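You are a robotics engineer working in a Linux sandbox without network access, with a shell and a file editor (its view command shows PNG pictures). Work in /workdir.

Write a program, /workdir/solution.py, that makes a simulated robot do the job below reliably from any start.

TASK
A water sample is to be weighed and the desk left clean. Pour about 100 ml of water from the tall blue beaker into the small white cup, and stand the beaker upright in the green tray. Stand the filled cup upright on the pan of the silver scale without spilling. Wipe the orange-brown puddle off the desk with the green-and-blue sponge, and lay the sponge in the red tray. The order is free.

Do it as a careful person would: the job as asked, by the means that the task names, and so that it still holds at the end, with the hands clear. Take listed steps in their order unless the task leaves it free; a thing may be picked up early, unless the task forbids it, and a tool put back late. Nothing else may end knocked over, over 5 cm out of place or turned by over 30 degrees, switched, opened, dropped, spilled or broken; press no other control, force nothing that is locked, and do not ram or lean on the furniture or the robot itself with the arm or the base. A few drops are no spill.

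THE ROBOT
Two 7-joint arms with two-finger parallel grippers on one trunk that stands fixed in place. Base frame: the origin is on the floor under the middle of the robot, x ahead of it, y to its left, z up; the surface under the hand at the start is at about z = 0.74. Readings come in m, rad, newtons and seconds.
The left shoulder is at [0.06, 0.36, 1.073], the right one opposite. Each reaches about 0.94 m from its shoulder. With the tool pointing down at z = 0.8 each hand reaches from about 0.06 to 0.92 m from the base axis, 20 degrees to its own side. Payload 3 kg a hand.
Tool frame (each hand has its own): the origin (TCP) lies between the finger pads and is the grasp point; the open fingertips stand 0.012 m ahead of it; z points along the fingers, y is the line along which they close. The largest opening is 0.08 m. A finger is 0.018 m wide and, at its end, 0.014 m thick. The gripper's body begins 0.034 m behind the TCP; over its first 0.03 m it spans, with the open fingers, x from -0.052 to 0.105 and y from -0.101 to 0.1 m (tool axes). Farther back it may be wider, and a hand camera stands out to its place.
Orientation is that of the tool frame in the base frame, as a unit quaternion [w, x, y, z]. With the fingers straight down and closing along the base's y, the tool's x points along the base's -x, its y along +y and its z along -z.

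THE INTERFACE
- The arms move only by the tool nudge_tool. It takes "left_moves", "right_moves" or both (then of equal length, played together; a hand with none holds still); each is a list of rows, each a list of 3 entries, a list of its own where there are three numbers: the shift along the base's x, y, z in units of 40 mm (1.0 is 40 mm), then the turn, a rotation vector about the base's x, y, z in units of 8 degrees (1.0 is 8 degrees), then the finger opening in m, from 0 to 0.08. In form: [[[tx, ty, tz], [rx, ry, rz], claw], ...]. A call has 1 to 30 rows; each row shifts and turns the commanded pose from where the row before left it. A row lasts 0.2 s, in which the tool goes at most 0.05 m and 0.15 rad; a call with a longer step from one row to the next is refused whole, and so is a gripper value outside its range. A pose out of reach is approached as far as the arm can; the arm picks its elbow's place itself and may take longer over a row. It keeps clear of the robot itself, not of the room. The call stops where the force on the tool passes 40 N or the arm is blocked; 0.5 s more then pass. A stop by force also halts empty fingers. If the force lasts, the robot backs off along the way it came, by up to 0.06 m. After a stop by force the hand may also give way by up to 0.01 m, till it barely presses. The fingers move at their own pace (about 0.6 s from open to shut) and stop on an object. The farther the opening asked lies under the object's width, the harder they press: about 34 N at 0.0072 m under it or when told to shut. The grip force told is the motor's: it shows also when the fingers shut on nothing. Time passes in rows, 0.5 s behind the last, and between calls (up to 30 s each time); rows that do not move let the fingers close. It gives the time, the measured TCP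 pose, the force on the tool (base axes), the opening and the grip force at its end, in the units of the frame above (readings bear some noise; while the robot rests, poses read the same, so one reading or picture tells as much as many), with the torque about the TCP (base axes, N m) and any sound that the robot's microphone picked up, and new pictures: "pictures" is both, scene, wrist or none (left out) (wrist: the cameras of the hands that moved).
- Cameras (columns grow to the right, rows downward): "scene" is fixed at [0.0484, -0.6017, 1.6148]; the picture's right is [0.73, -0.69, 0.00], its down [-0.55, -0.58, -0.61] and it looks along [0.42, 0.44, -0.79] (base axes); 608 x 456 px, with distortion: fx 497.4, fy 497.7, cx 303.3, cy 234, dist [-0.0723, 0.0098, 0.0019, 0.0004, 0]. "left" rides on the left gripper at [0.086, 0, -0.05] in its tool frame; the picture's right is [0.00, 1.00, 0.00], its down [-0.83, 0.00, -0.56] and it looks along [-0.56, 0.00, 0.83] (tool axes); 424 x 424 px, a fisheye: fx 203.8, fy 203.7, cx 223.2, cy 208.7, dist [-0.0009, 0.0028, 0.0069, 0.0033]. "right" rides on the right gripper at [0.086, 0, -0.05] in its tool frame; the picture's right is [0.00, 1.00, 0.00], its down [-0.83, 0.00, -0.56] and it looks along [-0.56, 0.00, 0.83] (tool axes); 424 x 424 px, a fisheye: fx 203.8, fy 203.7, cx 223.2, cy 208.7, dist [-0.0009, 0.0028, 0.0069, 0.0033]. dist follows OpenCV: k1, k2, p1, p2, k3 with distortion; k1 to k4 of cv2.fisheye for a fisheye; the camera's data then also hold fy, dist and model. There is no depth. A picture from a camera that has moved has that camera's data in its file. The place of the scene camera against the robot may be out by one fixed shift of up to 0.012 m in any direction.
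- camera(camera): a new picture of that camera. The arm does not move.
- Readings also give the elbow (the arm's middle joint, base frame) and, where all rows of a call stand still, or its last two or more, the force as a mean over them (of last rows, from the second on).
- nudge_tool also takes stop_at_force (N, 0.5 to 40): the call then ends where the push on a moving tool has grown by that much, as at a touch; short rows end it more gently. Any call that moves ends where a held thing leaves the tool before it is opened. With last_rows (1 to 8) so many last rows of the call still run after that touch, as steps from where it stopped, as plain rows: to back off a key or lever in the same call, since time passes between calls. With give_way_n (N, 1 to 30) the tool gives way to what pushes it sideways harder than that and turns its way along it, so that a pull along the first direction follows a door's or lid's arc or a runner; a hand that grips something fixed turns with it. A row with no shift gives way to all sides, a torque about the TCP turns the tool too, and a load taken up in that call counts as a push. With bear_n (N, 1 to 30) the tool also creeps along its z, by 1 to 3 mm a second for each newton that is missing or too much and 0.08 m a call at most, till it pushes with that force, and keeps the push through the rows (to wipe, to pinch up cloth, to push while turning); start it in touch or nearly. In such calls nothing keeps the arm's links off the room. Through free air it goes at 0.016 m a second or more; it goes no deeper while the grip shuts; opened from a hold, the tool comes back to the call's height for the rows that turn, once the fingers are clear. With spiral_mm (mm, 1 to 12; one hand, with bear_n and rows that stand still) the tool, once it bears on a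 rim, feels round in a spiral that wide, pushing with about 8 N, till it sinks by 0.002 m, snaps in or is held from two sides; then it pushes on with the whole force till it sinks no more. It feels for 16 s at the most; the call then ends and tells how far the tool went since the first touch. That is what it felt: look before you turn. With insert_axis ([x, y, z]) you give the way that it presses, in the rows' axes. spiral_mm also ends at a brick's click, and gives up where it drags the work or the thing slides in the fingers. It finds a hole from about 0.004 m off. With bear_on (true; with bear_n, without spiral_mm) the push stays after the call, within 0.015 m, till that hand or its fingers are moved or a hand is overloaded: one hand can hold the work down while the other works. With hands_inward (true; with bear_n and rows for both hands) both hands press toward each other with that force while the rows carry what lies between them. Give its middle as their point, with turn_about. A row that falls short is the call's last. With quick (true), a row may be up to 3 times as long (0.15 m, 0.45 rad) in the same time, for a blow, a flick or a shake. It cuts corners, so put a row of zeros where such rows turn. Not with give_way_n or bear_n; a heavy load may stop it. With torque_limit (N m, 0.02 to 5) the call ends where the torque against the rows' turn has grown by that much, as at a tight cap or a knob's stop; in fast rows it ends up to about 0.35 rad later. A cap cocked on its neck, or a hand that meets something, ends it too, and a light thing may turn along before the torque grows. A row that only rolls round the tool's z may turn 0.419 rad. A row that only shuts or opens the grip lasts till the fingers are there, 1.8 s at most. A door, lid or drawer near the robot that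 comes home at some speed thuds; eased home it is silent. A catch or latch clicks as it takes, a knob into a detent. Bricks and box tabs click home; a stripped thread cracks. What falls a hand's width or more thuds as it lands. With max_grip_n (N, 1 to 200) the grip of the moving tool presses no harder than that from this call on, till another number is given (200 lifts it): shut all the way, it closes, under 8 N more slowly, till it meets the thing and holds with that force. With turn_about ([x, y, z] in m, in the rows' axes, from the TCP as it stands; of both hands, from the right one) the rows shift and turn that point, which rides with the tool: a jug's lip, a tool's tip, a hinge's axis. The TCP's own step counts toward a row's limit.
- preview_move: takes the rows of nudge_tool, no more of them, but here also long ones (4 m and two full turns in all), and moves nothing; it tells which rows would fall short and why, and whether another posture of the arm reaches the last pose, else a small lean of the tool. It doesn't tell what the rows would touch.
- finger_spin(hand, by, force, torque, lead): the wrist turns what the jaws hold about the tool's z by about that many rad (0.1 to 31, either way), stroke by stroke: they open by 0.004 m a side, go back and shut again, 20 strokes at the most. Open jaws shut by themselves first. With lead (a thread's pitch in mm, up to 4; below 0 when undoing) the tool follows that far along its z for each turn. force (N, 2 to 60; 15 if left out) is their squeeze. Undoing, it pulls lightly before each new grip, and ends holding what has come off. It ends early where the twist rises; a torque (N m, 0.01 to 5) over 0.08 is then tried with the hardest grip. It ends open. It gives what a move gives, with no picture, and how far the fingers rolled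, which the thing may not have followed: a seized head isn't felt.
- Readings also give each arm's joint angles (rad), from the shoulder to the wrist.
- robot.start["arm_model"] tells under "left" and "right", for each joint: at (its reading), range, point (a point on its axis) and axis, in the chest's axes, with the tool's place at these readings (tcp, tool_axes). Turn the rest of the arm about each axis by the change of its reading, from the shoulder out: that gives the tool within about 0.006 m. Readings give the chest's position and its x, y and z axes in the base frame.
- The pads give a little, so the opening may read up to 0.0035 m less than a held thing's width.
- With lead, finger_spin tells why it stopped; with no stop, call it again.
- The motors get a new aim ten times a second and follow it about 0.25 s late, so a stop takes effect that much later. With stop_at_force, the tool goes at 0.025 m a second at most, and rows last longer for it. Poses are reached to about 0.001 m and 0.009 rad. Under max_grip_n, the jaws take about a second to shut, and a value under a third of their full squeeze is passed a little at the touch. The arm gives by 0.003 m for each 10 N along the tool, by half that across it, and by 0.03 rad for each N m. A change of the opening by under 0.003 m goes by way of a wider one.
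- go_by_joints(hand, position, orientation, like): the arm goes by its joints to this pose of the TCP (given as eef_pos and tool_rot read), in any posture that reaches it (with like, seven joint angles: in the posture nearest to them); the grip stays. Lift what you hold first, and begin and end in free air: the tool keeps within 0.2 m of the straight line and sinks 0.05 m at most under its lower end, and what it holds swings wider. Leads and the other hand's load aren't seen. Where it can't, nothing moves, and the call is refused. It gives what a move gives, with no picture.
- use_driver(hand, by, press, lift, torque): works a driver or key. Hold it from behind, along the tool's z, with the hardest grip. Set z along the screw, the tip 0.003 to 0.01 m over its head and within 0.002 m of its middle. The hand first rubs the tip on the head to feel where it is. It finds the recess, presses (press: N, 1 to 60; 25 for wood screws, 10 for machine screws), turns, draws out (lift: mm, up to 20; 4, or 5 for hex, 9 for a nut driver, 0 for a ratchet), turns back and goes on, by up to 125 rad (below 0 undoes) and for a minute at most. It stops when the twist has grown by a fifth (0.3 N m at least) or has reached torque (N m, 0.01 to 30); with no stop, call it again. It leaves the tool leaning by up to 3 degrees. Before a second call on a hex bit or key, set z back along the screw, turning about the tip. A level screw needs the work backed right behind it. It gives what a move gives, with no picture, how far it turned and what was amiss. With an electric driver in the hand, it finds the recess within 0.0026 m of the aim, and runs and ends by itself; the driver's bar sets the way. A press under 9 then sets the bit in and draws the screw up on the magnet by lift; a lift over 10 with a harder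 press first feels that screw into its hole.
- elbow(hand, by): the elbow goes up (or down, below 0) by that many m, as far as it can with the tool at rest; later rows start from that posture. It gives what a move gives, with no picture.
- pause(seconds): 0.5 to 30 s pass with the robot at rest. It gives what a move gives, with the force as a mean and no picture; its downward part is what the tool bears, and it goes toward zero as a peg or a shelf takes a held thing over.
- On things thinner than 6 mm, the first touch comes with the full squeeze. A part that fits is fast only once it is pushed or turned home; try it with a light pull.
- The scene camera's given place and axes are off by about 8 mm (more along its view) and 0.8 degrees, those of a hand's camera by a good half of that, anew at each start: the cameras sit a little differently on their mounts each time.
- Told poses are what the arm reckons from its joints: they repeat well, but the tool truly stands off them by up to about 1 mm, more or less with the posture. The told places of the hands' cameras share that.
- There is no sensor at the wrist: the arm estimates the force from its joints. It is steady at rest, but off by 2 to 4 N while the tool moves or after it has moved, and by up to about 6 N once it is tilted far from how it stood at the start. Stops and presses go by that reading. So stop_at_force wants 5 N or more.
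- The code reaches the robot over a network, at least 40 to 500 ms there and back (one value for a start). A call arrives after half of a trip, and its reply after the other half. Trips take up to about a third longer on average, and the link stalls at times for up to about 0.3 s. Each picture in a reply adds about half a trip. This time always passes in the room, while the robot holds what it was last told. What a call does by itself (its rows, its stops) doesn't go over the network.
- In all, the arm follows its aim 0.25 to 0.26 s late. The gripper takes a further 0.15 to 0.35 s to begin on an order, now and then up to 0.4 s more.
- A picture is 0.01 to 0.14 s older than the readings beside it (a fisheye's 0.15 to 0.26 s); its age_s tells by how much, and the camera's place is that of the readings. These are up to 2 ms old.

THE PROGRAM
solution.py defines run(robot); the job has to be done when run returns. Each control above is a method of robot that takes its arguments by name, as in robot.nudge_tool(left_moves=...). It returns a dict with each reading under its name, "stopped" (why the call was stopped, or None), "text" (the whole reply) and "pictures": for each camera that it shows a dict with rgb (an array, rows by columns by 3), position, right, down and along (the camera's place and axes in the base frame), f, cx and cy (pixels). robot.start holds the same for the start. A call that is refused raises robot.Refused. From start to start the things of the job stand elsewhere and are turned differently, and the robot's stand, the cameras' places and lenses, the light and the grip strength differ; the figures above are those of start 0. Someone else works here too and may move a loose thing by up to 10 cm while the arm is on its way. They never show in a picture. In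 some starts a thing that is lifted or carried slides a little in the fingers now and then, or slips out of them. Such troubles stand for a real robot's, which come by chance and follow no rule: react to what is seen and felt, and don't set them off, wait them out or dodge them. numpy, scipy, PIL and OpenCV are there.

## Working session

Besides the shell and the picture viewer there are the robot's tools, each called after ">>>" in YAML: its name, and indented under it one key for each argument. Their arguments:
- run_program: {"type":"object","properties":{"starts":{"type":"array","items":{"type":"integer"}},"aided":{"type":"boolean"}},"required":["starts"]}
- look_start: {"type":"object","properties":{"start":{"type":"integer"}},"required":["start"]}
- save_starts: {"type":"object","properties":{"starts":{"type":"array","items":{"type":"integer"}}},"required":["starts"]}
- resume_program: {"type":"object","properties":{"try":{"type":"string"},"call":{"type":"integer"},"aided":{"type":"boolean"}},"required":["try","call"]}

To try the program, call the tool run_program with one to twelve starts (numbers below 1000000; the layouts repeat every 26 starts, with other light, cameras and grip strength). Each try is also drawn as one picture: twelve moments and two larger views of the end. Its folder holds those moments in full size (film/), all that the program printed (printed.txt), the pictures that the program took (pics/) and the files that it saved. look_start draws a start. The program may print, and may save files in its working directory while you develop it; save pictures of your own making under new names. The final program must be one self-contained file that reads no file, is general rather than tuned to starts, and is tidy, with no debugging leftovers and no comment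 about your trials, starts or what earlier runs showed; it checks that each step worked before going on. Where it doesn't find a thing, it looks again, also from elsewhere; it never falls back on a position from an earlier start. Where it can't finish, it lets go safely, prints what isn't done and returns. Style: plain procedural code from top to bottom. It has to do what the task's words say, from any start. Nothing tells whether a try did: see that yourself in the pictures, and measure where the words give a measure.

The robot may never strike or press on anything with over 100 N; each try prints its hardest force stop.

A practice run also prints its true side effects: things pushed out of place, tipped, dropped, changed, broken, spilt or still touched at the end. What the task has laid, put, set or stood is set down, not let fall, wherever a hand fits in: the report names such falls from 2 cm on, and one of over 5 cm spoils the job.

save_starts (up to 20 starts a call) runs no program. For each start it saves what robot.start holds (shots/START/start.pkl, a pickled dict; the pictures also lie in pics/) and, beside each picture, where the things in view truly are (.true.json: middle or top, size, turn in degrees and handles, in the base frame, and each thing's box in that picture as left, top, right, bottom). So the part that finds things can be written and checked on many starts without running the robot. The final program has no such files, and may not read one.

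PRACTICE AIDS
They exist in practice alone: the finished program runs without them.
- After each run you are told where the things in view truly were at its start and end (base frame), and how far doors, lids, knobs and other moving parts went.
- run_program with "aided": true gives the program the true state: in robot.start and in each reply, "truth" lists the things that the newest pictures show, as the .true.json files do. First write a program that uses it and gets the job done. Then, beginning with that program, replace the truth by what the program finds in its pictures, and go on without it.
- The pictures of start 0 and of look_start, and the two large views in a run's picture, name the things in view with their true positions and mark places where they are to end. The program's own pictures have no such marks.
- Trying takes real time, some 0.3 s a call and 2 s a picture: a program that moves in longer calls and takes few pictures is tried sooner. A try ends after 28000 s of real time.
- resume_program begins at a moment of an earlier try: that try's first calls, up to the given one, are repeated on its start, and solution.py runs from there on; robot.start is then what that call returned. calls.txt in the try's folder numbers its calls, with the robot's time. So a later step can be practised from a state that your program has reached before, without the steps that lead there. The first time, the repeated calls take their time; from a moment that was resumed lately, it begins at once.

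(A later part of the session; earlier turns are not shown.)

```bash
cd /workdir; ls; ls runs | tail -8; cat src/p1_head.py; cat src/p3_motion.py
```

```text
__pycache__
dev
pics
runs
shots
solution.py
src
start0
016_start34
016_start35
016_start36
016_start37
017_start40
018_start38
018_start43
018_start50
"""Pour a water sample, stand it on the scale, and wipe the desk.

The right hand pours and puts the beaker away; the left hand carries the cup
and works the sponge. Things are found by fitting their known shapes to the
pictures of the hand cameras. Lengths are in metres, angles in radians.
"""
from types import SimpleNamespace

import cv2
import numpy as np
from scipy.optimize import minimize
from scipy.spatial.transform import Rotation

DEG = np.pi / 180
DESK = 0.74

# A shape is a list of convex parts. A part is a rectangle (middle x, middle y,
# half length, half width) widened by a radius that is given at several heights.
TRAY = [((0, 0, 0.088, 0.053), [(0, 0.010), (0.025, 0.012)])]
SHAPES = {
    'beaker': [((0, 0, 0, 0), [(0, 0.024), (0.12, 0.0325)])],
    'cup': [((0, 0, 0, 0), [(0, 0.027), (0.078, 0.0355)])],
    'sponge': [((0, 0, 0.041, 0.026), [(0, 0.004), (0.032, 0.004)])],
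    'green tray': TRAY,
    'red tray': TRAY,
    'scale': [((0, 0, 0.095, 0.07), [(0, 0.015), (0.018, 0.015)])],
    'monitor': [((0, 0, 0.07, 0.104), [(0, 0.003), (0.01, 0.003)]),
                ((-0.02, 0, 0.018, 0.027), [(0.01, 0.003), (0.24, 0.003)]),
                ((0.013, 0, 0.02, 0.257), [(0.05, 0.003), (0.384, 0.003)])],
}

# How a thing is recognised: the turns to try, and its parts with the map that shows each.
HALF_TURN = np.arange(-90, 90, 10) * DEG
LOOKS = {
    'monitor': (np.arange(-20, 21, 10) * DEG,
                [('black', SHAPES['monitor'][0]), ('black', ((0.018, 0, 0.01, 0.254), [(0.115, 0.003), (0.055, 0.003)]))]),
    'green tray': (HALF_TURN, [('green', TRAY[0])]),
    'red tray': (HALF_TURN, [('red', TRAY[0])]),
    'scale': (np.arange(-180, 180, 6) * DEG,
              [('edges', ((0, 0, 0.092, 0.067), [(0.018, 0.017)])),
               ('mint', ((-0.085, 0, 0.011, 0.029), [(0.018, 0.001)]))]),
    'beaker': ([0], [('blue', SHAPES['beaker'][0])]),
    'cup': ([0], [('cream', ((0, 0, 0, 0), [(0.077, 0.0353)]))]),
    'sponge': (HALF_TURN, [('green', ((0, 0, 0.041, 0.026), [(0.025, 0.004), (0.032, 0.004)]))]),
}
GOOD_FIT = {'monitor': 0.3, 'green tray': 0.5, 'red tray': 0.5, 'scale': 0.5,
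            'beaker': 0.55, 'cup': 0.5, 'sponge': 0.6}
CELL = 0.004
GRID = np.mgrid[0.24:0.96:CELL, -0.7:0.6:CELL].transpose(1, 2, 0)

# In tool axes: the pad of an open finger, and a whole finger measured from its inner face.
PAD = np.array([[9.8, 48.2, 8.8], [9.8, 48.2, -5.7], [-8.2, 48, -5.2], [-8.2, 40, -5.2],
                [5.3, 40, 12.1], [-3.7, 40, 11.8], [-7.7, 40, 6.8]]) / 1000
FINGER = np.array([[x, y, z] for x in (-0.011, 0.011)
                   for y, z in ((0, 0.012), (0.014, 0.01), (0, -0.008), (0.014, -0.034), (0.032, -0.02), (0.032, -0.034))])

# In tool axes: balls (x, y, z, radius) that cover the gripper, its camera and the wrist.
BODY = np.array([(x, y, z, 0.012) for z in (-0.046, -0.092) for x in (-0.022, 0.022)
                 for y in np.linspace(-0.09, 0.09, 7)]
                + [(x, 0, -0.052, 0.018) for x in (-0.034, 0.05)] + [(0.086, 0, -0.055, 0.024)]
                + [(0.045, y, -0.125, 0.03) for y in (-0.045, 0.045)]
                + [(0, 0, z, 0.055) for z in (-0.13, -0.17, -0.21, -0.25)])
WRIST_BACK, WRIST_ASIDE = 0.207, 0.088

# A tool pose is (x, y, z, yaw, lean). At yaw 0 the camera is on the robot's side;
# a positive lean lowers the camera's side.
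DOWN = np.diag([-1.0, 1.0, -1.0])
UP = np.array([0, 0, 1.0, 0, 0])
OPEN = 0.08
OPEN_AROUND = {'beaker': OPEN, 'cup': OPEN, 'sponge': 0.07}
TRAVEL_HEIGHT = DESK + 0.16
HELD_WIDTH = {'beaker': (0.055, 0.068), 'cup': (0.058, 0.074), 'sponge': (0.006, 0.062)}
CARRY_LIFT = {'beaker': 0.038, 'cup': 0.034, 'sponge': 0.045}
GRASP_LEANS = {'beaker': [-35], 'cup': [0, -15, 15, -30], 'sponge': [0, 10, -12, 18, -24]}
GOALS = {'beaker': 'green tray', 'cup': 'scale', 'sponge': 'red tray'}
FLOORS = {'green tray': 0.004, 'red tray': 0.004, 'scale': 0.018}
PAN_AHEAD = 0.018

SURVEY = {'left': [(0.40, 0.30, 0.34, 0), (0.46, 0.28, 0.28, -30), (0.45, 0.04, 0.28, -5)],
          'right': [(0.40, -0.36, 0.34, 0), (0.43, -0.40, 0.28, -35), (0.45, -0.14, 0.28, -5)]}

SAMPLE_ML = 100
# The inner radius of each vessel by height, and how water in it differs in tint from its wall.
INSIDES = {'beaker': [(0.004, 0.0224), (0.12, 0.0299)], 'cup': [(0.005, 0.024), (0.03, 0.029), (0.078, 0.033)]}
WATER_TINT = {'beaker': 0.2, 'cup': -0.06}
# By tilt in degrees: how far the beaker's lip is short of the cup's middle, and over its rim.
LIP_PATH = np.array([(0, 0.07, 0.08), (20, 0.028, 0.064), (30, 0.018, 0.054), (40, 0.012, 0.04), (50, 0.012, 0.027),
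                     (60, 0.012, 0.0204), (70, 0.012, 0.015), (82, 0.012, 0.0096), (92, 0.012, 0.012)])


class Trouble(Exception):
    """A step did not go as planned."""


# ---------------------------------------------------------------- geometry

def about_z(angle):
    return Rotation.from_rotvec([0, 0, angle]).as_matrix()


def ring(radius, count=24):
    angles = np.arange(count) * 2 * np.pi / count
    return radius * np.c_[np.cos(angles), np.sin(angles), np.zeros(count)]


def part_points(part):
    """Points whose hull is the part, in the axes of the thing."""
    (x, y, length, width), profile = part
    unit = ring(1.0, 32) @ about_z(np.pi / 32)
    return np.vstack([unit * radius + np.sign(unit) * [length, width, 0] + [x, y, height]
                      for height, radius in profile])


def placed(points, place):
    """Points of a thing that stands at place = (x, y, yaw, height of its foot)."""
    return np.asarray(points) @ about_z(place[2]).T + [place[0], place[1], place[3]]


def beside(part, x, y):
    """Signed distance from the footprint of a part, in the axes of the thing."""
    (mid_x, mid_y, length, width), profile = part
    u, v = np.abs(x - mid_x) - length, np.abs(y - mid_y) - width
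    return (np.hypot(np.maximum(u, 0), np.maximum(v, 0)) + np.minimum(np.maximum(u, v), 0)
            - profile[-1][1])


def own_axes(points, place):
    """The x and y of base-frame points in the axes of a thing."""
    x, y = points[..., 0] - place[0], points[..., 1] - place[1]
    cos, sin = np.cos(place[2]), np.sin(place[2])
    return x * cos + y * sin, y * cos - x * sin


def height_of(name):
    return SHAPES[name][0][1][-1][0]


def support_at(places, point):
    """The tray or scale under a point, if any."""
    for name in FLOORS:
        if name in places and beside(SHAPES[name][0], *own_axes(np.asarray(point), places[name])) < 0:
            return name
    return None


def floor_at(places, point):
    return DESK + FLOORS.get(support_at(places, point), 0)


def rotation_of(poses):
    """The tool's axes at one pose or at many."""
    return Rotation.from_euler('ZY', np.asarray(poses)[..., 3:] * [1, -1]).as_matrix() @ DOWN


def between(keys, step, turn):
    """Evenly spaced poses from the first key pose (left out) through the others."""
    poses = []
    for start, end in zip(keys, keys[1:]):
        change = end - start
        count = int(np.ceil(max(np.linalg.norm(change[:3]) / step, np.linalg.norm(change[3:]) / turn, 1e-6)))
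        poses += [start + change * (i + 1) / count for i in range(count)]
    return np.array(poses)


# ---------------------------------------------------------------- planning

def clearance(job, hand, poses, target=None, below=()):
    """For each pose, the least gap between the hand with its load and the things on the desk.

    The target is left out; the things named in below may be touched by fingers and load.
    """
    axes = rotation_of(poses)
    half = (0.066 if hand.load else OPEN) / 2
    tips = [(0, side * (half + out), z, 0.01) for side in (1, -1) for out, z in ((0.006, 0.002), (0.02, -0.022))]
    balls = np.vstack([BODY, tips, *[np.c_[solid[::2], np.zeros(len(solid[::2]))] for solid in load_solids(hand)]])
    centres = poses[:, None, :3] + balls[:, :3] @ axes.transpose(0, 2, 1)
    gaps = (centres[:, :len(BODY), 2] - BODY[:, 3]).min(1) - DESK
    for name, place in job.places.items():
        if name in (target, hand.load):
            continue
        count = len(BODY) if name in below else len(balls)
        x, y = own_axes(centres[:, :count], place)
        z = centres[:, :count, 2] - place[3]
        for part in SHAPES[name]:
            aside = beside(part, x, y)
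            over = np.maximum(part[1][0][0] - z, z - part[1][-1][0])
            gap = np.hypot(np.maximum(aside, 0), np.maximum(over, 0)) + np.minimum(np.maximum(aside, over), 0)
            gaps = np.minimum(gaps, (gap - balls[:count, 3]).min(1) - 0.006 * (name == 'monitor'))
    return gaps


def twist_of(hand, poses):
    """How far the last joint is turned from the middle of its range, roughly."""
    heading = np.arctan2(poses[..., 1] - hand.shoulder[1], poses[..., 0] - hand.shoulder[0])
    return poses[..., 3] - heading + hand.sign * 45 * DEG


def strain(hand, poses):
    """For each pose, how hard it is for the arm: 0 with ease, infinite out of reach."""
    along = rotation_of(poses)[:, :, 2]
    flange = poses[:, :3] - WRIST_BACK * along
    home = hand.shoulder - flange
    home -= along * (home * along).sum(1)[:, None]
    wrist = flange + WRIST_ASIDE * home / np.linalg.norm(home, axis=1)[:, None]
    reach = np.linalg.norm(wrist - hand.shoulder, axis=1)
    twist = np.abs(twist_of(hand, poses))
    excess = np.array([(reach - 0.64) / 0.035, (0.34 - reach) / 0.05, (twist - 115 * DEG) / (20 * DEG),
                       (0.3 - flange[:, 0]) / 0.05])
    return np.where(excess.max(0) < 2, (np.maximum(excess, 0) ** 2).sum(0), np.inf)


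def cost_of(job, hand, poses, least_gap=0.004, **contact):
    """For each pose, its strain plus a price for being close to things; infinite if too close."""
    gaps = clearance(job, hand, poses, **contact)
    return strain(hand, poses) + np.where(gaps > least_gap, (np.maximum(0.035 - gaps, 0) / 0.012) ** 2, np.inf)


def yaws_at(hand, point):
    """Yaws at even steps over the range of the last joint."""
    return np.arange(-150, 151, 15) * DEG - twist_of(hand, np.array([*point[:2], 0, 0, 0]))


def option(job, hand, keys, extra=0, **contact):
    """A way to do something, as (cost, key poses); the hand travels to the first of them."""
    keys = np.array(keys)
    turning = 0.3 * abs(keys[0, 3] - hand.yaw)
    return cost_of(job, hand, keys, **contact).max() + extra + turning, keys


def ranked(options):
    return sorted((item for item in options if np.isfinite(item[0])), key=lambda item: item[0])


def routes(job, hand, goal):
    """The best few ways to a pose, each as the key poses after the present one."""
    start = pose_of(job, hand)
    least_gap = min(0.004, clearance(job, hand, start[None])[0] - 0.002)
    ends = np.nan_to_num(cost_of(job, hand, np.array([start, goal]), least_gap), posinf=9)

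    def priced(keys):
        poses = between([start, *keys], 0.02, 0.15)
        costs = cost_of(job, hand, poses, least_gap)
        return len(poses) + costs.sum() + 5 * max(costs.max() - ends.max(), 0), keys, costs.max()

    ways = [priced([goal])]
    if ways[0][2] > ends.max() + 0.5:
        dice = np.random.default_rng(0)
        for _ in range(160):
            spot = (start + goal) / 2 + dice.normal(0, 0.04 + 0.1 * dice.random(), 5) * [1, 1, 0, 0, 0]
            spot[2] = max(start[2], goal[2]) + dice.choice([0, 0, 0, 0.03, 0.11])
            shares = np.sort(np.clip(dice.uniform(-0.5, 1.5, 2), 0, 1))
            ways.append(priced([np.r_[spot[:3], start[3:] + share * (goal - start)[3:]] for share in shares] + [goal]))
    return [way[1] for way in ranked(ways)[:3]]


# ---------------------------------------------------------------- moving

def frame_of(job, hand):
    """The measured position and axes of a tool."""
    w, x, y, z = job.reply[hand.side + '_tool_rot']
    return np.array(job.reply[hand.side + '_eef_pos']), Rotation.from_quat([x, y, z, w]).as_matrix()


def pose_of(job, hand):
    position, axes = frame_of(job, hand)
    yaw = np.arctan2(-axes[0, 1], axes[1, 1])
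    yaw += 2 * np.pi * np.round((hand.yaw - yaw) / (2 * np.pi))
    return np.array([*position, yaw, np.arctan2(-axes[2, 0], -axes[2, 2])])


def rows_through(job, hand, poses):
    """The rows that lead from the measured pose through the poses."""
    position, axes = frame_of(job, hand)
    shifts = np.diff([position, *poses[:, :3]], axis=0) / 0.04
    frames = Rotation.from_matrix([axes, *rotation_of(poses)])
    turns = (frames[1:] * frames[:-1].inv()).as_rotvec() / (8 * DEG)
    return [[shift.tolist(), turn.tolist(), hand.opening] for shift, turn in zip(shifts, turns)]


def nudge(job, hand, rows, **settings):
    """Play rows; make sure that the load is still held, and tell why the call stopped, if it did."""
    job.reply = job.robot.nudge_tool(**{hand.side + '_moves': rows}, **settings)
    hand.yaw += sum(row[1][2] for row in rows) * 8 * DEG * (not job.reply['stopped'])
    hand.yaw = pose_of(job, hand)[3]
    if hand.load and not holds(job, hand, hand.load):
        raise Trouble(f'the {hand.load} slipped out of the {hand.side} hand')
    return job.reply['stopped']


def holds(job, hand, name):
    least, most = HELD_WIDTH[name]
    return least < job.reply[hand.side + '_gripper_width'] < most and 'left the tool' not in str(job.reply['stopped'])


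def stay(job, hand, count=1, **settings):
    return nudge(job, hand, [[[0, 0, 0], [0, 0, 0], hand.opening]] * count, **settings)


def play(job, hand, poses, tolerance=0.007, **settings):
    """Move through closely spaced poses, all the way."""
    for first in range(0, len(poses), 30):
        chunk = poses[first:first + 30]
        stopped = nudge(job, hand, rows_through(job, hand, chunk), **settings)
        miss = np.abs(pose_of(job, hand) - chunk[-1])
        if stopped or np.linalg.norm(miss[:3]) > tolerance or np.linalg.norm(miss[3:]) > 0.03:
            raise Trouble(f'the {hand.side} hand did not arrive: {stopped or "it fell short"}')


def move(job, hand, *keys, step=None, **settings):
    """Move in straight lines, more gently with a load."""
    usual, turn = (0.018, 0.08) if hand.load in ('beaker', 'cup') else (0.036, 0.11)
    play(job, hand, between([pose_of(job, hand), *keys], step or usual, turn), **settings)


def reachable(job, hand, keys):
    rows = rows_through(job, hand, between([pose_of(job, hand), *keys], 9, 1.0))
    return 'would fall short' not in job.robot.preview_move(**{hand.side + '_moves': rows[:30]})['text']


def travel(job, hand, options, purpose):
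    """Go to the first pose of the cheapest option that the arm can follow; return its poses."""
    for _, keys in ranked(options)[:12]:
        for way in routes(job, hand, keys[0]):
            if reachable(job, hand, [*way, *keys[1:]]):
                move(job, hand, *way)
                return keys
    raise Trouble(f'the {hand.side} hand has no clear way to {purpose}')


def set_fingers(job, hand, opening):
    hand.opening = opening
    stay(job, hand, 3)


def rise(job, hand):
    """Draw an empty hand straight up over all loose things, and let it open wide."""
    pose = pose_of(job, hand)
    if not hand.load and pose[2] < TRAVEL_HEIGHT - 0.002:
        move(job, hand, pose + UP * (TRAVEL_HEIGHT + 0.01 - pose[2]), step=0.02)
    if not hand.load:
        hand.opening = OPEN


def park(job, hand):
    """Take an empty hand up and out of the way."""
    rise(job, hand)
    travel(job, hand, [(0, np.array([[0.37, hand.sign * 0.48, DESK + 0.38, 0, 0]]))], 'its resting place')
```

```bash
cd /workdir; cat src/p4_job.py src/p5_steps.py
```

```text
# ---------------------------------------------------------------- looking

def load_solids(hand):
    """The hull of what a hand holds, in tool axes."""
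    if not hand.load:
        return []
    return [(part_points(SHAPES[hand.load][0]) + hand.foot) @ rotation_of([0, 0, 0, 0, hand.upright])]


def snapshot(job, hand):
    stay(job, hand, pictures='wrist')
    return job.reply['pictures'][hand.side], *frame_of(job, hand)


def look(job, hand, mask_load=True):
    picture, position, axes = snapshot(job, hand)
    opening = job.reply[hand.side + '_gripper_width']
    return develop(picture['rgb'], hand.lens, position, axes, opening, load_solids(hand) if mask_load else [])


def survey(job):
    """Look over the whole desk with both hands, and note where everything is."""
    views = []
    for hand in (job.left, job.right):
        shots = []
        for x, y, z, lean in SURVEY[hand.side]:
            travel(job, hand, [(0, np.array([[x, y, DESK + z, 0, lean * DEG]]))], 'look over the desk')
            shots.append(snapshot(job, hand))
        park(job, hand)
        if hand.lens is None:
            hand.lens = calibrate(told_lens(*shots[0]), [picture['rgb'] for picture, _, _ in shots])
        views += [develop(picture['rgb'], hand.lens, position, axes, OPEN, []) for picture, position, axes in shots]
    seen = set()
    for name in LOOKS:
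        place = locate(views, name, job.places)
        if place is not None:
            job.places[name] = place
            seen.add(name)
    if job.spill is None:
        job.puddles = patches(views, 'orange', True, 30)[:1]
        job.spill = job.puddles[0].mean(0) if job.puddles else None
    else:
        job.puddles = patches(views, 'orange', cells_near(job.spill, 0.12), 4)
    return seen


def observe(job, hand, target):
    """Take a picture, find the target in it and note other things that have moved; None if it is not seen."""
    views = [look(job, hand)]
    for name, known in job.places.items():
        if name not in (target, hand.load, 'monitor'):
            score, share = match(views, name, known, (3, 5))[0]
            if share > 0.6 and score < 0.3 * share:
                place = locate(views, name, job.places, 0.14)
                if place is not None and match(views, name, place)[0, 1] > 0.6:
                    job.places[name] = place
    place = locate(views, target, job.places, 0.14)
    if place is None:
        return None
    job.places[target] = place
    return views[0]


def viewpoints(job, hand, spot, distance, avoid=None):
    """Options for aiming a hand's camera, past its load, at a spot on the desk, if need be from a new side."""
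    aim = hand.lens['axes'][2] - 0.45 * bool(hand.load) * hand.lens['axes'][1]
    lowest = DESK + CARRY_LIFT[hand.load] - hand.foot[2] if hand.load else TRAVEL_HEIGHT
    options = []
    for lean in [hand.upright] if hand.load else [-15 * DEG, 5 * DEG]:
        for yaw in yaws_at(hand, spot):
            to_spot = rotation_of([0, 0, 0, yaw, lean]) @ (hand.lens['eye'] + distance * aim / np.linalg.norm(aim))
            x, y, z = [*spot[:2], DESK] - to_spot
            same = avoid is not None and abs(yaw - avoid) < 40 * DEG
            options.append(option(job, hand, [[x, y, max(z, lowest), yaw, lean]], 3 * same))
    return options


def search(job, hand, name):
    """Look for a thing from other places until it is seen."""
    rise(job, hand)
    for distance in (0.17, 0.3) if hand.load else (0.28, 0.36):
        travel(job, hand, viewpoints(job, hand, job.places[name], distance, hand.yaw), f'look for the {name}')
        if observe(job, hand, name):
            return
    raise Trouble(f'the {name} is not to be seen')


def arrive(job, hand, name, make_options, tolerance):
    """Travel to a thing, and follow it until a picture shows it where it was expected."""
    for _ in range(6):
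        expected = job.places[name]
        keys = travel(job, hand, make_options(), f'the {name}')
        view = observe(job, hand, name)
        if view is None:
            search(job, hand, name)
        elif np.linalg.norm((job.places[name] - expected)[:2]) < tolerance:
            return keys + [*(job.places[name] - expected)[:2], 0, 0, 0], view
    raise Trouble(f'the {name} does not stay in one place')


# ---------------------------------------------------------------- picking up and setting down

def grip_offset(name, lean):
    """From the grasp point to the foot of an upright thing, at yaw 0: as deep as the gripper's body allows."""
    if name == 'sponge':
        return np.array([0, 0, -0.022])
    radius = SHAPES[name][0][1][-1][1]
    ahead = 0.0035 * np.sin(lean)
    depth = min(0.023, (0.0314 - (radius - abs(ahead)) * abs(np.sin(lean))) / np.cos(lean))
    return np.array([ahead, 0, depth - height_of(name)])


def holding(hand, name, lean):
    """The hand as it would be with a thing in it."""
    return SimpleNamespace(**{**vars(hand), 'load': name, 'upright': lean, 'foot': grip_offset(name, lean)})


def standing_pose(hand, point, yaw):
    """The pose at which the load stands upright with its foot at a point."""
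    return np.array([*(point - about_z(yaw) @ hand.foot), yaw, hand.upright])


def goal_options(job, hand):
    """Options for setting the load down in its tray or on the scale's pan."""
    support = GOALS[hand.load]
    spots = {'scale': [(PAN_AHEAD, 0)],
             'green tray': [(x, 0) for x in (0, -0.04, 0.04)],
             'red tray': [(x, 0) for x in (0, -0.015, 0.015, -0.032, 0.032)]}[support]
    footprint = load_solids(hand)[0][:32]
    if hand.load == 'sponge':
        footprint = np.vstack([footprint, [(x, y, 0) for x in (-0.009, 0.009) for y in (-0.048, 0.048)]])
    options = []
    for x, y in spots:
        point = placed([x, y, FLOORS[support]], job.places[support])
        for yaw in yaws_at(hand, point):
            pose = standing_pose(hand, point, yaw)
            feet = pose[:3] + footprint @ rotation_of(pose).T
            room = -beside(SHAPES[support][0], *own_axes(feet, job.places[support])).max()
            if room > 0.012:
                keys = [pose + UP * (CARRY_LIFT[hand.load] - FLOORS[support]), pose]
                options.append(option(job, hand, keys, 50 * max(0.04 - room, 0), below=[support]))
    return options


def grasp_options(job, hand, name):
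    """Options for a grasp (look, hover, grasp) from which the thing can also be taken to its goal."""
    place = job.places[name]
    point = np.array([place[0], place[1], place[3]])
    yaws = place[2] + np.arange(-3, 4) * np.pi if name == 'sponge' else yaws_at(hand, point)
    options = []
    for lean in np.array(GRASP_LEANS[name]) * DEG:
        loaded = holding(hand, name, lean)
        later = min([9] + [cost for cost, _ in goal_options(job, loaded)]) if GOALS[name] in job.places else 0
        for yaw in yaws:
            grasp = standing_pose(loaded, point, yaw)
            hover = grasp + UP * (0.028 + height_of(name) + loaded.foot[2])
            keys = [hover + UP * max(TRAVEL_HEIGHT - hover[2], 0), hover, grasp]
            options.append(option(job, hand, keys, later + 2 * abs(lean), target=name, below=list(FLOORS)))
    return options


def pick_up(job, hand, name):
    """Grasp a thing and lift it a little."""
    for _ in range(3):
        rise(job, hand)
        (_, hover, grasp), view = arrive(job, hand, name, lambda: grasp_options(job, hand, name), 0.012)
        expected = job.places[name]
        move(job, hand, hover)
        view = observe(job, hand, name)
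        shift = np.array([*(job.places[name] - expected)[:2], 0, 0, 0])
        if view and np.linalg.norm(shift) < 0.008:
            break
    else:
        raise Trouble(f'the {name} could not be placed between the fingers')
    hand.opening = OPEN_AROUND[name]
    move(job, hand, hover + shift - UP * 0.01)
    move(job, hand, grasp + shift, step=0.005, stop_at_force=9)
    set_fingers(job, hand, 0.0)
    if not holds(job, hand, name):
        raise Trouble(f'the fingers missed the {name}')
    hand.load, hand.upright, hand.foot = name, grasp[4], grip_offset(name, grasp[4])
    lift = max(DESK + CARRY_LIFT[name] - job.places[name][3], 0.015)
    move(job, hand, pose_of(job, hand) + UP * lift, step=0.008)


def touch_down(job, hand, pose):
    """Lower the load until it touches, at about the height of a pose."""
    move(job, hand, pose + UP * max(pose_of(job, hand)[2] - pose[2], 0.012))
    for force in (5, 7, 9):
        rows = rows_through(job, hand, between([pose_of(job, hand), pose - UP * 0.012], 0.003, 0.05))
        nudge(job, hand, rows[:30], stop_at_force=force)
        if pose_of(job, hand)[2] < pose[2] + 0.003:
            return


def set_down(job, hand, pose):
    touch_down(job, hand, pose)
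    let_go(job, hand)
    rise(job, hand)


def let_go(job, hand):
    """Open the fingers, and note the load as standing below them."""
    if hand.load:
        pose = pose_of(job, hand)
        foot = pose[:3] + about_z(pose[3]) @ hand.foot
        job.places[hand.load] = np.array([foot[0], foot[1], pose[3], floor_at(job.places, foot)])
    opening, hand.load = OPEN_AROUND.get(hand.load, OPEN), None
    set_fingers(job, hand, opening)


def at_goal(job, name):
    """Whether a thing was last seen well inside its tray or on the pan."""
    if name not in job.places or GOALS[name] not in job.places:
        return False
    x, y = own_axes(job.places[name], job.places[GOALS[name]])
    if name == 'cup':
        return max(abs(x - PAN_AHEAD), abs(y)) < 0.04
    return abs(x) < 0.075 and abs(y) < 0.04


def put_away(job, hand):
    """Stand the load at its goal, and check that it is there."""
    name = hand.load
    keys, _ = arrive(job, hand, GOALS[name], lambda: goal_options(job, hand), 0.006)
    set_down(job, hand, keys[-1])
    if observe(job, hand, name) is None:
        search(job, hand, name)
    if not at_goal(job, name):
        raise Trouble(f'the {name} is not well placed on the {GOALS[name]}')


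def free_spots(job, name):
    """Points of the bare desk with room around them for a thing."""
    spots = np.mgrid[0.36:0.66:0.04, -0.42:0.42:0.04].reshape(2, -1).T
    room = [beside(part, *own_axes(spots, place))
            for other, place in job.places.items() if other != name for part in SHAPES[other]]
    room += [np.linalg.norm(spots - cell, axis=1) for cells in job.puddles for cell in cells[::5]]
    return [np.array([*spot, DESK]) for spot in spots[np.min(room, 0) > 0.07]]


def put_on_desk(job, hand, spots):
    """Stand the load on the bare desk, at a near one of the spots."""
    here = pose_of(job, hand)
    options = []
    for spot in sorted(spots, key=lambda spot: np.linalg.norm(spot[:2] - here[:2]))[:12]:
        for yaw in yaws_at(hand, spot)[::2]:
            pose = standing_pose(hand, spot, yaw)
            options.append(option(job, hand, [pose + UP * CARRY_LIFT[hand.load], pose],
                                  10 * np.linalg.norm(spot[:2] - here[:2])))
    set_down(job, hand, travel(job, hand, options, 'a free spot')[-1])


# ---------------------------------------------------------------- pouring

def pour_poses(hand, cup, yaw, tilts):
    """Poses that tip the beaker toward the camera's side by tilts (degrees), its lip over the cup."""
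    lip = hand.foot + [-SHAPES['beaker'][0][1][-1][1], 0, height_of('beaker')]
    poses = []
    for tilt in tilts:
        short, over = [np.interp(tilt, LIP_PATH[:, 0], LIP_PATH[:, i]) for i in (1, 2)]
        aim = [cup[0], cup[1], cup[-1] + height_of('cup')] + about_z(yaw) @ [short, 0, over]
        position = aim - rotation_of([0, 0, 0, yaw, tilt * DEG]) @ DOWN @ lip
        poses.append([*position, yaw, hand.upright + tilt * DEG])
    return np.array(poses)


def pour_options(job, hand, cup):
    options = []
    for yaw in yaws_at(hand, cup):
        keys = pour_poses(hand, cup, yaw, [0, 20, 40, 60, 75, 88])
        sideways = np.cos(twist_of(hand, keys[0]) - hand.sign * 45 * DEG) ** 2
        options.append(option(job, hand, keys, 2 * sideways, target='cup'))
    return options


def ease_of_pouring(job, cup):
    loaded = holding(job.right, 'beaker', GRASP_LEANS['beaker'][0] * DEG)
    return min(cost for cost, _ in pour_options(job, loaded, cup))


def make_room_to_pour(job):
    """Move the cup with the left hand if the right one cannot well pour into it where it stands."""
    if ease_of_pouring(job, job.places['cup']) < 8:
        return
    pick_up(job, job.left, 'cup')
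    spots = sorted(free_spots(job, 'cup'), key=lambda spot: np.linalg.norm(spot[:2] - [0.5, -0.03]))
    put_on_desk(job, job.left, [spot for spot in spots[:20] if ease_of_pouring(job, spot) < 5][:4])
    if observe(job, job.left, 'cup') is None:
        search(job, job.left, 'cup')
    park(job, job.left)


def check_beaker(job, hand):
    """See how the upright beaker sits in the fingers, and tell how much water it holds."""
    view = look(job, hand, mask_load=False)
    pose = pose_of(job, hand)
    shape = part_points(SHAPES['beaker'][0]) + pose[:3]
    for widths, step in (((3, 8), 0.003), ((1, 2), 0.001)):
        hand.foot = climb(lambda foot: contrast(view, shape + about_z(pose[3]) @ foot, 'blue', widths)[0],
                          hand.foot, step)
    return water_ml(view, 'beaker', pose[:3] + about_z(pose[3]) @ hand.foot)


def tip(job, hand, tilt):
    """Bring the beaker to the cup, tip it that far and back; return a view of the cup."""
    for _ in range(4):
        keys, _ = arrive(job, hand, 'cup', lambda: pour_options(job, hand, job.places['cup']), 0.012)
        expected, yaw = job.places['cup'], keys[0, 3]
        move(job, hand, *pour_poses(hand, expected, yaw, [0, 20, 30, 36]))
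        if observe(job, hand, 'cup') and np.linalg.norm((job.places['cup'] - expected)[:2]) < 0.008:
            break
        move(job, hand, *pour_poses(hand, expected, yaw, [30, 20, 0]))
    else:
        raise Trouble('the cup could not be aimed at')
    tilts = [*np.arange(tilt, 37, -3)[::-1], *np.arange(tilt - 7.5, 34, -7.5), 30]
    job.tipped, job.drip = tilt, expected[:2] + about_z(yaw)[:2, 0] * 0.08
    play(job, hand, pour_poses(hand, job.places['cup'], yaw, tilts))
    move(job, hand, *pour_poses(hand, job.places['cup'], yaw, [20, 0]))
    return observe(job, hand, 'cup')


def pour_sample(job):
    hand = job.right
    make_room_to_pour(job)
    pick_up(job, hand, 'beaker')
    before = check_beaker(job, hand)
    view = tip(job, hand, 82)
    after = check_beaker(job, hand)
    cup = job.places['cup']
    print('ml', before, after, view and water_ml(view, 'cup', cup[[0, 1, 3]]))
    job.poured = True


# ---------------------------------------------------------------- wiping

def wipe_options(job, hand, cells):
    """Options for strokes over a wet patch and back, in as many lanes as its width asks for."""
    options = []
    for yaw in yaws_at(hand, cells.mean(0)):
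        across, along = own_axes(cells, (0, 0, yaw))
        lanes = int(np.ceil((np.ptp(across) + CELL) / 0.075))
        middles = across.min() + np.ptp(across) * (np.arange(lanes) + 0.5) / lanes
        for overshoot in (0.04, 0.015, -0.01):
            first = min(along.min() - overshoot, along.mean() - 0.015)
            last = max(along.max() + overshoot, along.mean() + 0.015)
            strokes = [standing_pose(hand, about_z(yaw) @ [middle, end, DESK], yaw)
                       for middle in middles for end in (first, last, first)]
            over_edge = max(0.31 - min(pose[0] for pose in strokes), 0)
            on_the_way = cost_of(job, hand, between(strokes, 0.03, 1)).max()
            options.append(option(job, hand, [strokes[0] + UP * CARRY_LIFT['sponge'], *strokes],
                                  on_the_way + 100 * (0.04 - overshoot + over_edge)))
    return options


def wipe(job, hand, cells):
    _, first, *strokes = travel(job, hand, wipe_options(job, hand, cells), 'the wet place')
    touch_down(job, hand, first)
    for end in strokes:
        move(job, hand, end + UP * (pose_of(job, hand) - end), step=0.012, tolerance=0.025, bear_n=6)
    move(job, hand, strokes[-1] + UP * CARRY_LIFT['sponge'], step=0.012)


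def wet_patches(job, hand, spot, channel, distance):
    """Look at the desk around a spot for what is left of the puddle, or for drops of water."""
    rise(job, hand)
    travel(job, hand, viewpoints(job, hand, spot, distance), 'look at the desk')
    view = look(job, hand)
    return patches([view], channel, cells_near(spot, 0.12) & bare_desk(view, job.places), 4)


def wipe_desk(job):
    """Wipe up the puddle, and any drops from pouring with it."""
    hand = job.left
    if job.spill is None:
        raise Trouble('the puddle has not been found')
    drops = [] if job.drip is None else wet_patches(job, hand, job.drip, 'drops', 0.25)[:3]
    job.puddles = wet_patches(job, hand, job.spill, 'orange', 0.25) or job.puddles
    pick_up(job, hand, 'sponge')
    for _ in range(4):
        for cells in job.puddles:
            wipe(job, hand, cells)
        job.puddles = wet_patches(job, hand, job.spill, 'orange', 0.12)
        if not job.puddles:
            break
    else:
        raise Trouble('some of the puddle is still there')
    for cells in drops:
        if ranked(wipe_options(job, hand, cells)):
            wipe(job, hand, cells)
    job.drip = None


# ---------------------------------------------------------------- the job

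def stow(job, hand, name):
    if not hand.load:
        pick_up(job, hand, name)
    put_away(job, hand)
    park(job, hand)


def steps_of(job):
    """Each step: its words, the things it needs, whether it is done, and how to do it."""
    return [
        ('pour the sample', ('beaker', 'cup'), job.poured, pour_sample),
        ('stand the beaker in the green tray', ('beaker', 'green tray'), at_goal(job, 'beaker'),
         lambda job: stow(job, job.right, 'beaker')),
        ('stand the cup on the scale', ('cup', 'scale'), at_goal(job, 'cup'),
         lambda job: stow(job, job.left, 'cup')),
        ('wipe up the puddle', ('sponge',), job.spill is not None and not job.puddles, wipe_desk),
        ('lay the sponge in the red tray', ('sponge', 'red tray'), at_goal(job, 'sponge'),
         lambda job: stow(job, job.left, 'sponge')),
    ]


def clear_hands(job):
    """Stand down whatever is still held, and take both hands out of the way."""
    for hand in (job.left, job.right):
        try:
            if hand.load and holds(job, hand, hand.load):
                pose = pose_of(job, hand)
                move(job, hand, [*pose[:2], pose[2] + 0.015 + 0.06 * abs(pose[4] - hand.upright), pose[3], hand.upright])
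                put_on_desk(job, hand, free_spots(job, hand.load))
        except Trouble as trouble:
            print(trouble)
        let_go(job, hand)
        park(job, hand)


def new_hand(side, sign):
    return SimpleNamespace(side=side, sign=sign, shoulder=np.array([0.06, sign * 0.36, 1.073]),
                           opening=OPEN, yaw=0.0, lens=None, load=None, upright=0.0, foot=None)


def run(robot):
    job = SimpleNamespace(robot=robot, reply=robot.start, left=new_hand('left', 1), right=new_hand('right', -1),
                          places={}, puddles=[], spill=None, drip=None, poured=False, tipped=0)
    for hand in (job.left, job.right):
        pose = pose_of(job, hand)
        move(job, hand, [min(pose[0], 0.4), *pose[1:]])
        park(job, hand)
    failures = [0] * len(steps_of(job))
    for _ in range(8):
        survey(job)
        worked = False
        for index in range(len(failures)):
            words, needs, done, action = steps_of(job)[index]
            if done or failures[index] >= 3:
                continue
            worked = True
            try:
                if any(name not in job.places for name in needs):
                    raise Trouble('not everything for it has been found')
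                action(job)
            except (Trouble, robot.Refused) as trouble:
                print(f'Trying to {words}: {trouble}')
                failures[index] += 1
                clear_hands(job)
                break
        if not worked:
            break
    undone = [words for words, _, done, _ in steps_of(job) if not done]
    print('Not done: ' + '; '.join(undone) if undone else 'Done.')
```

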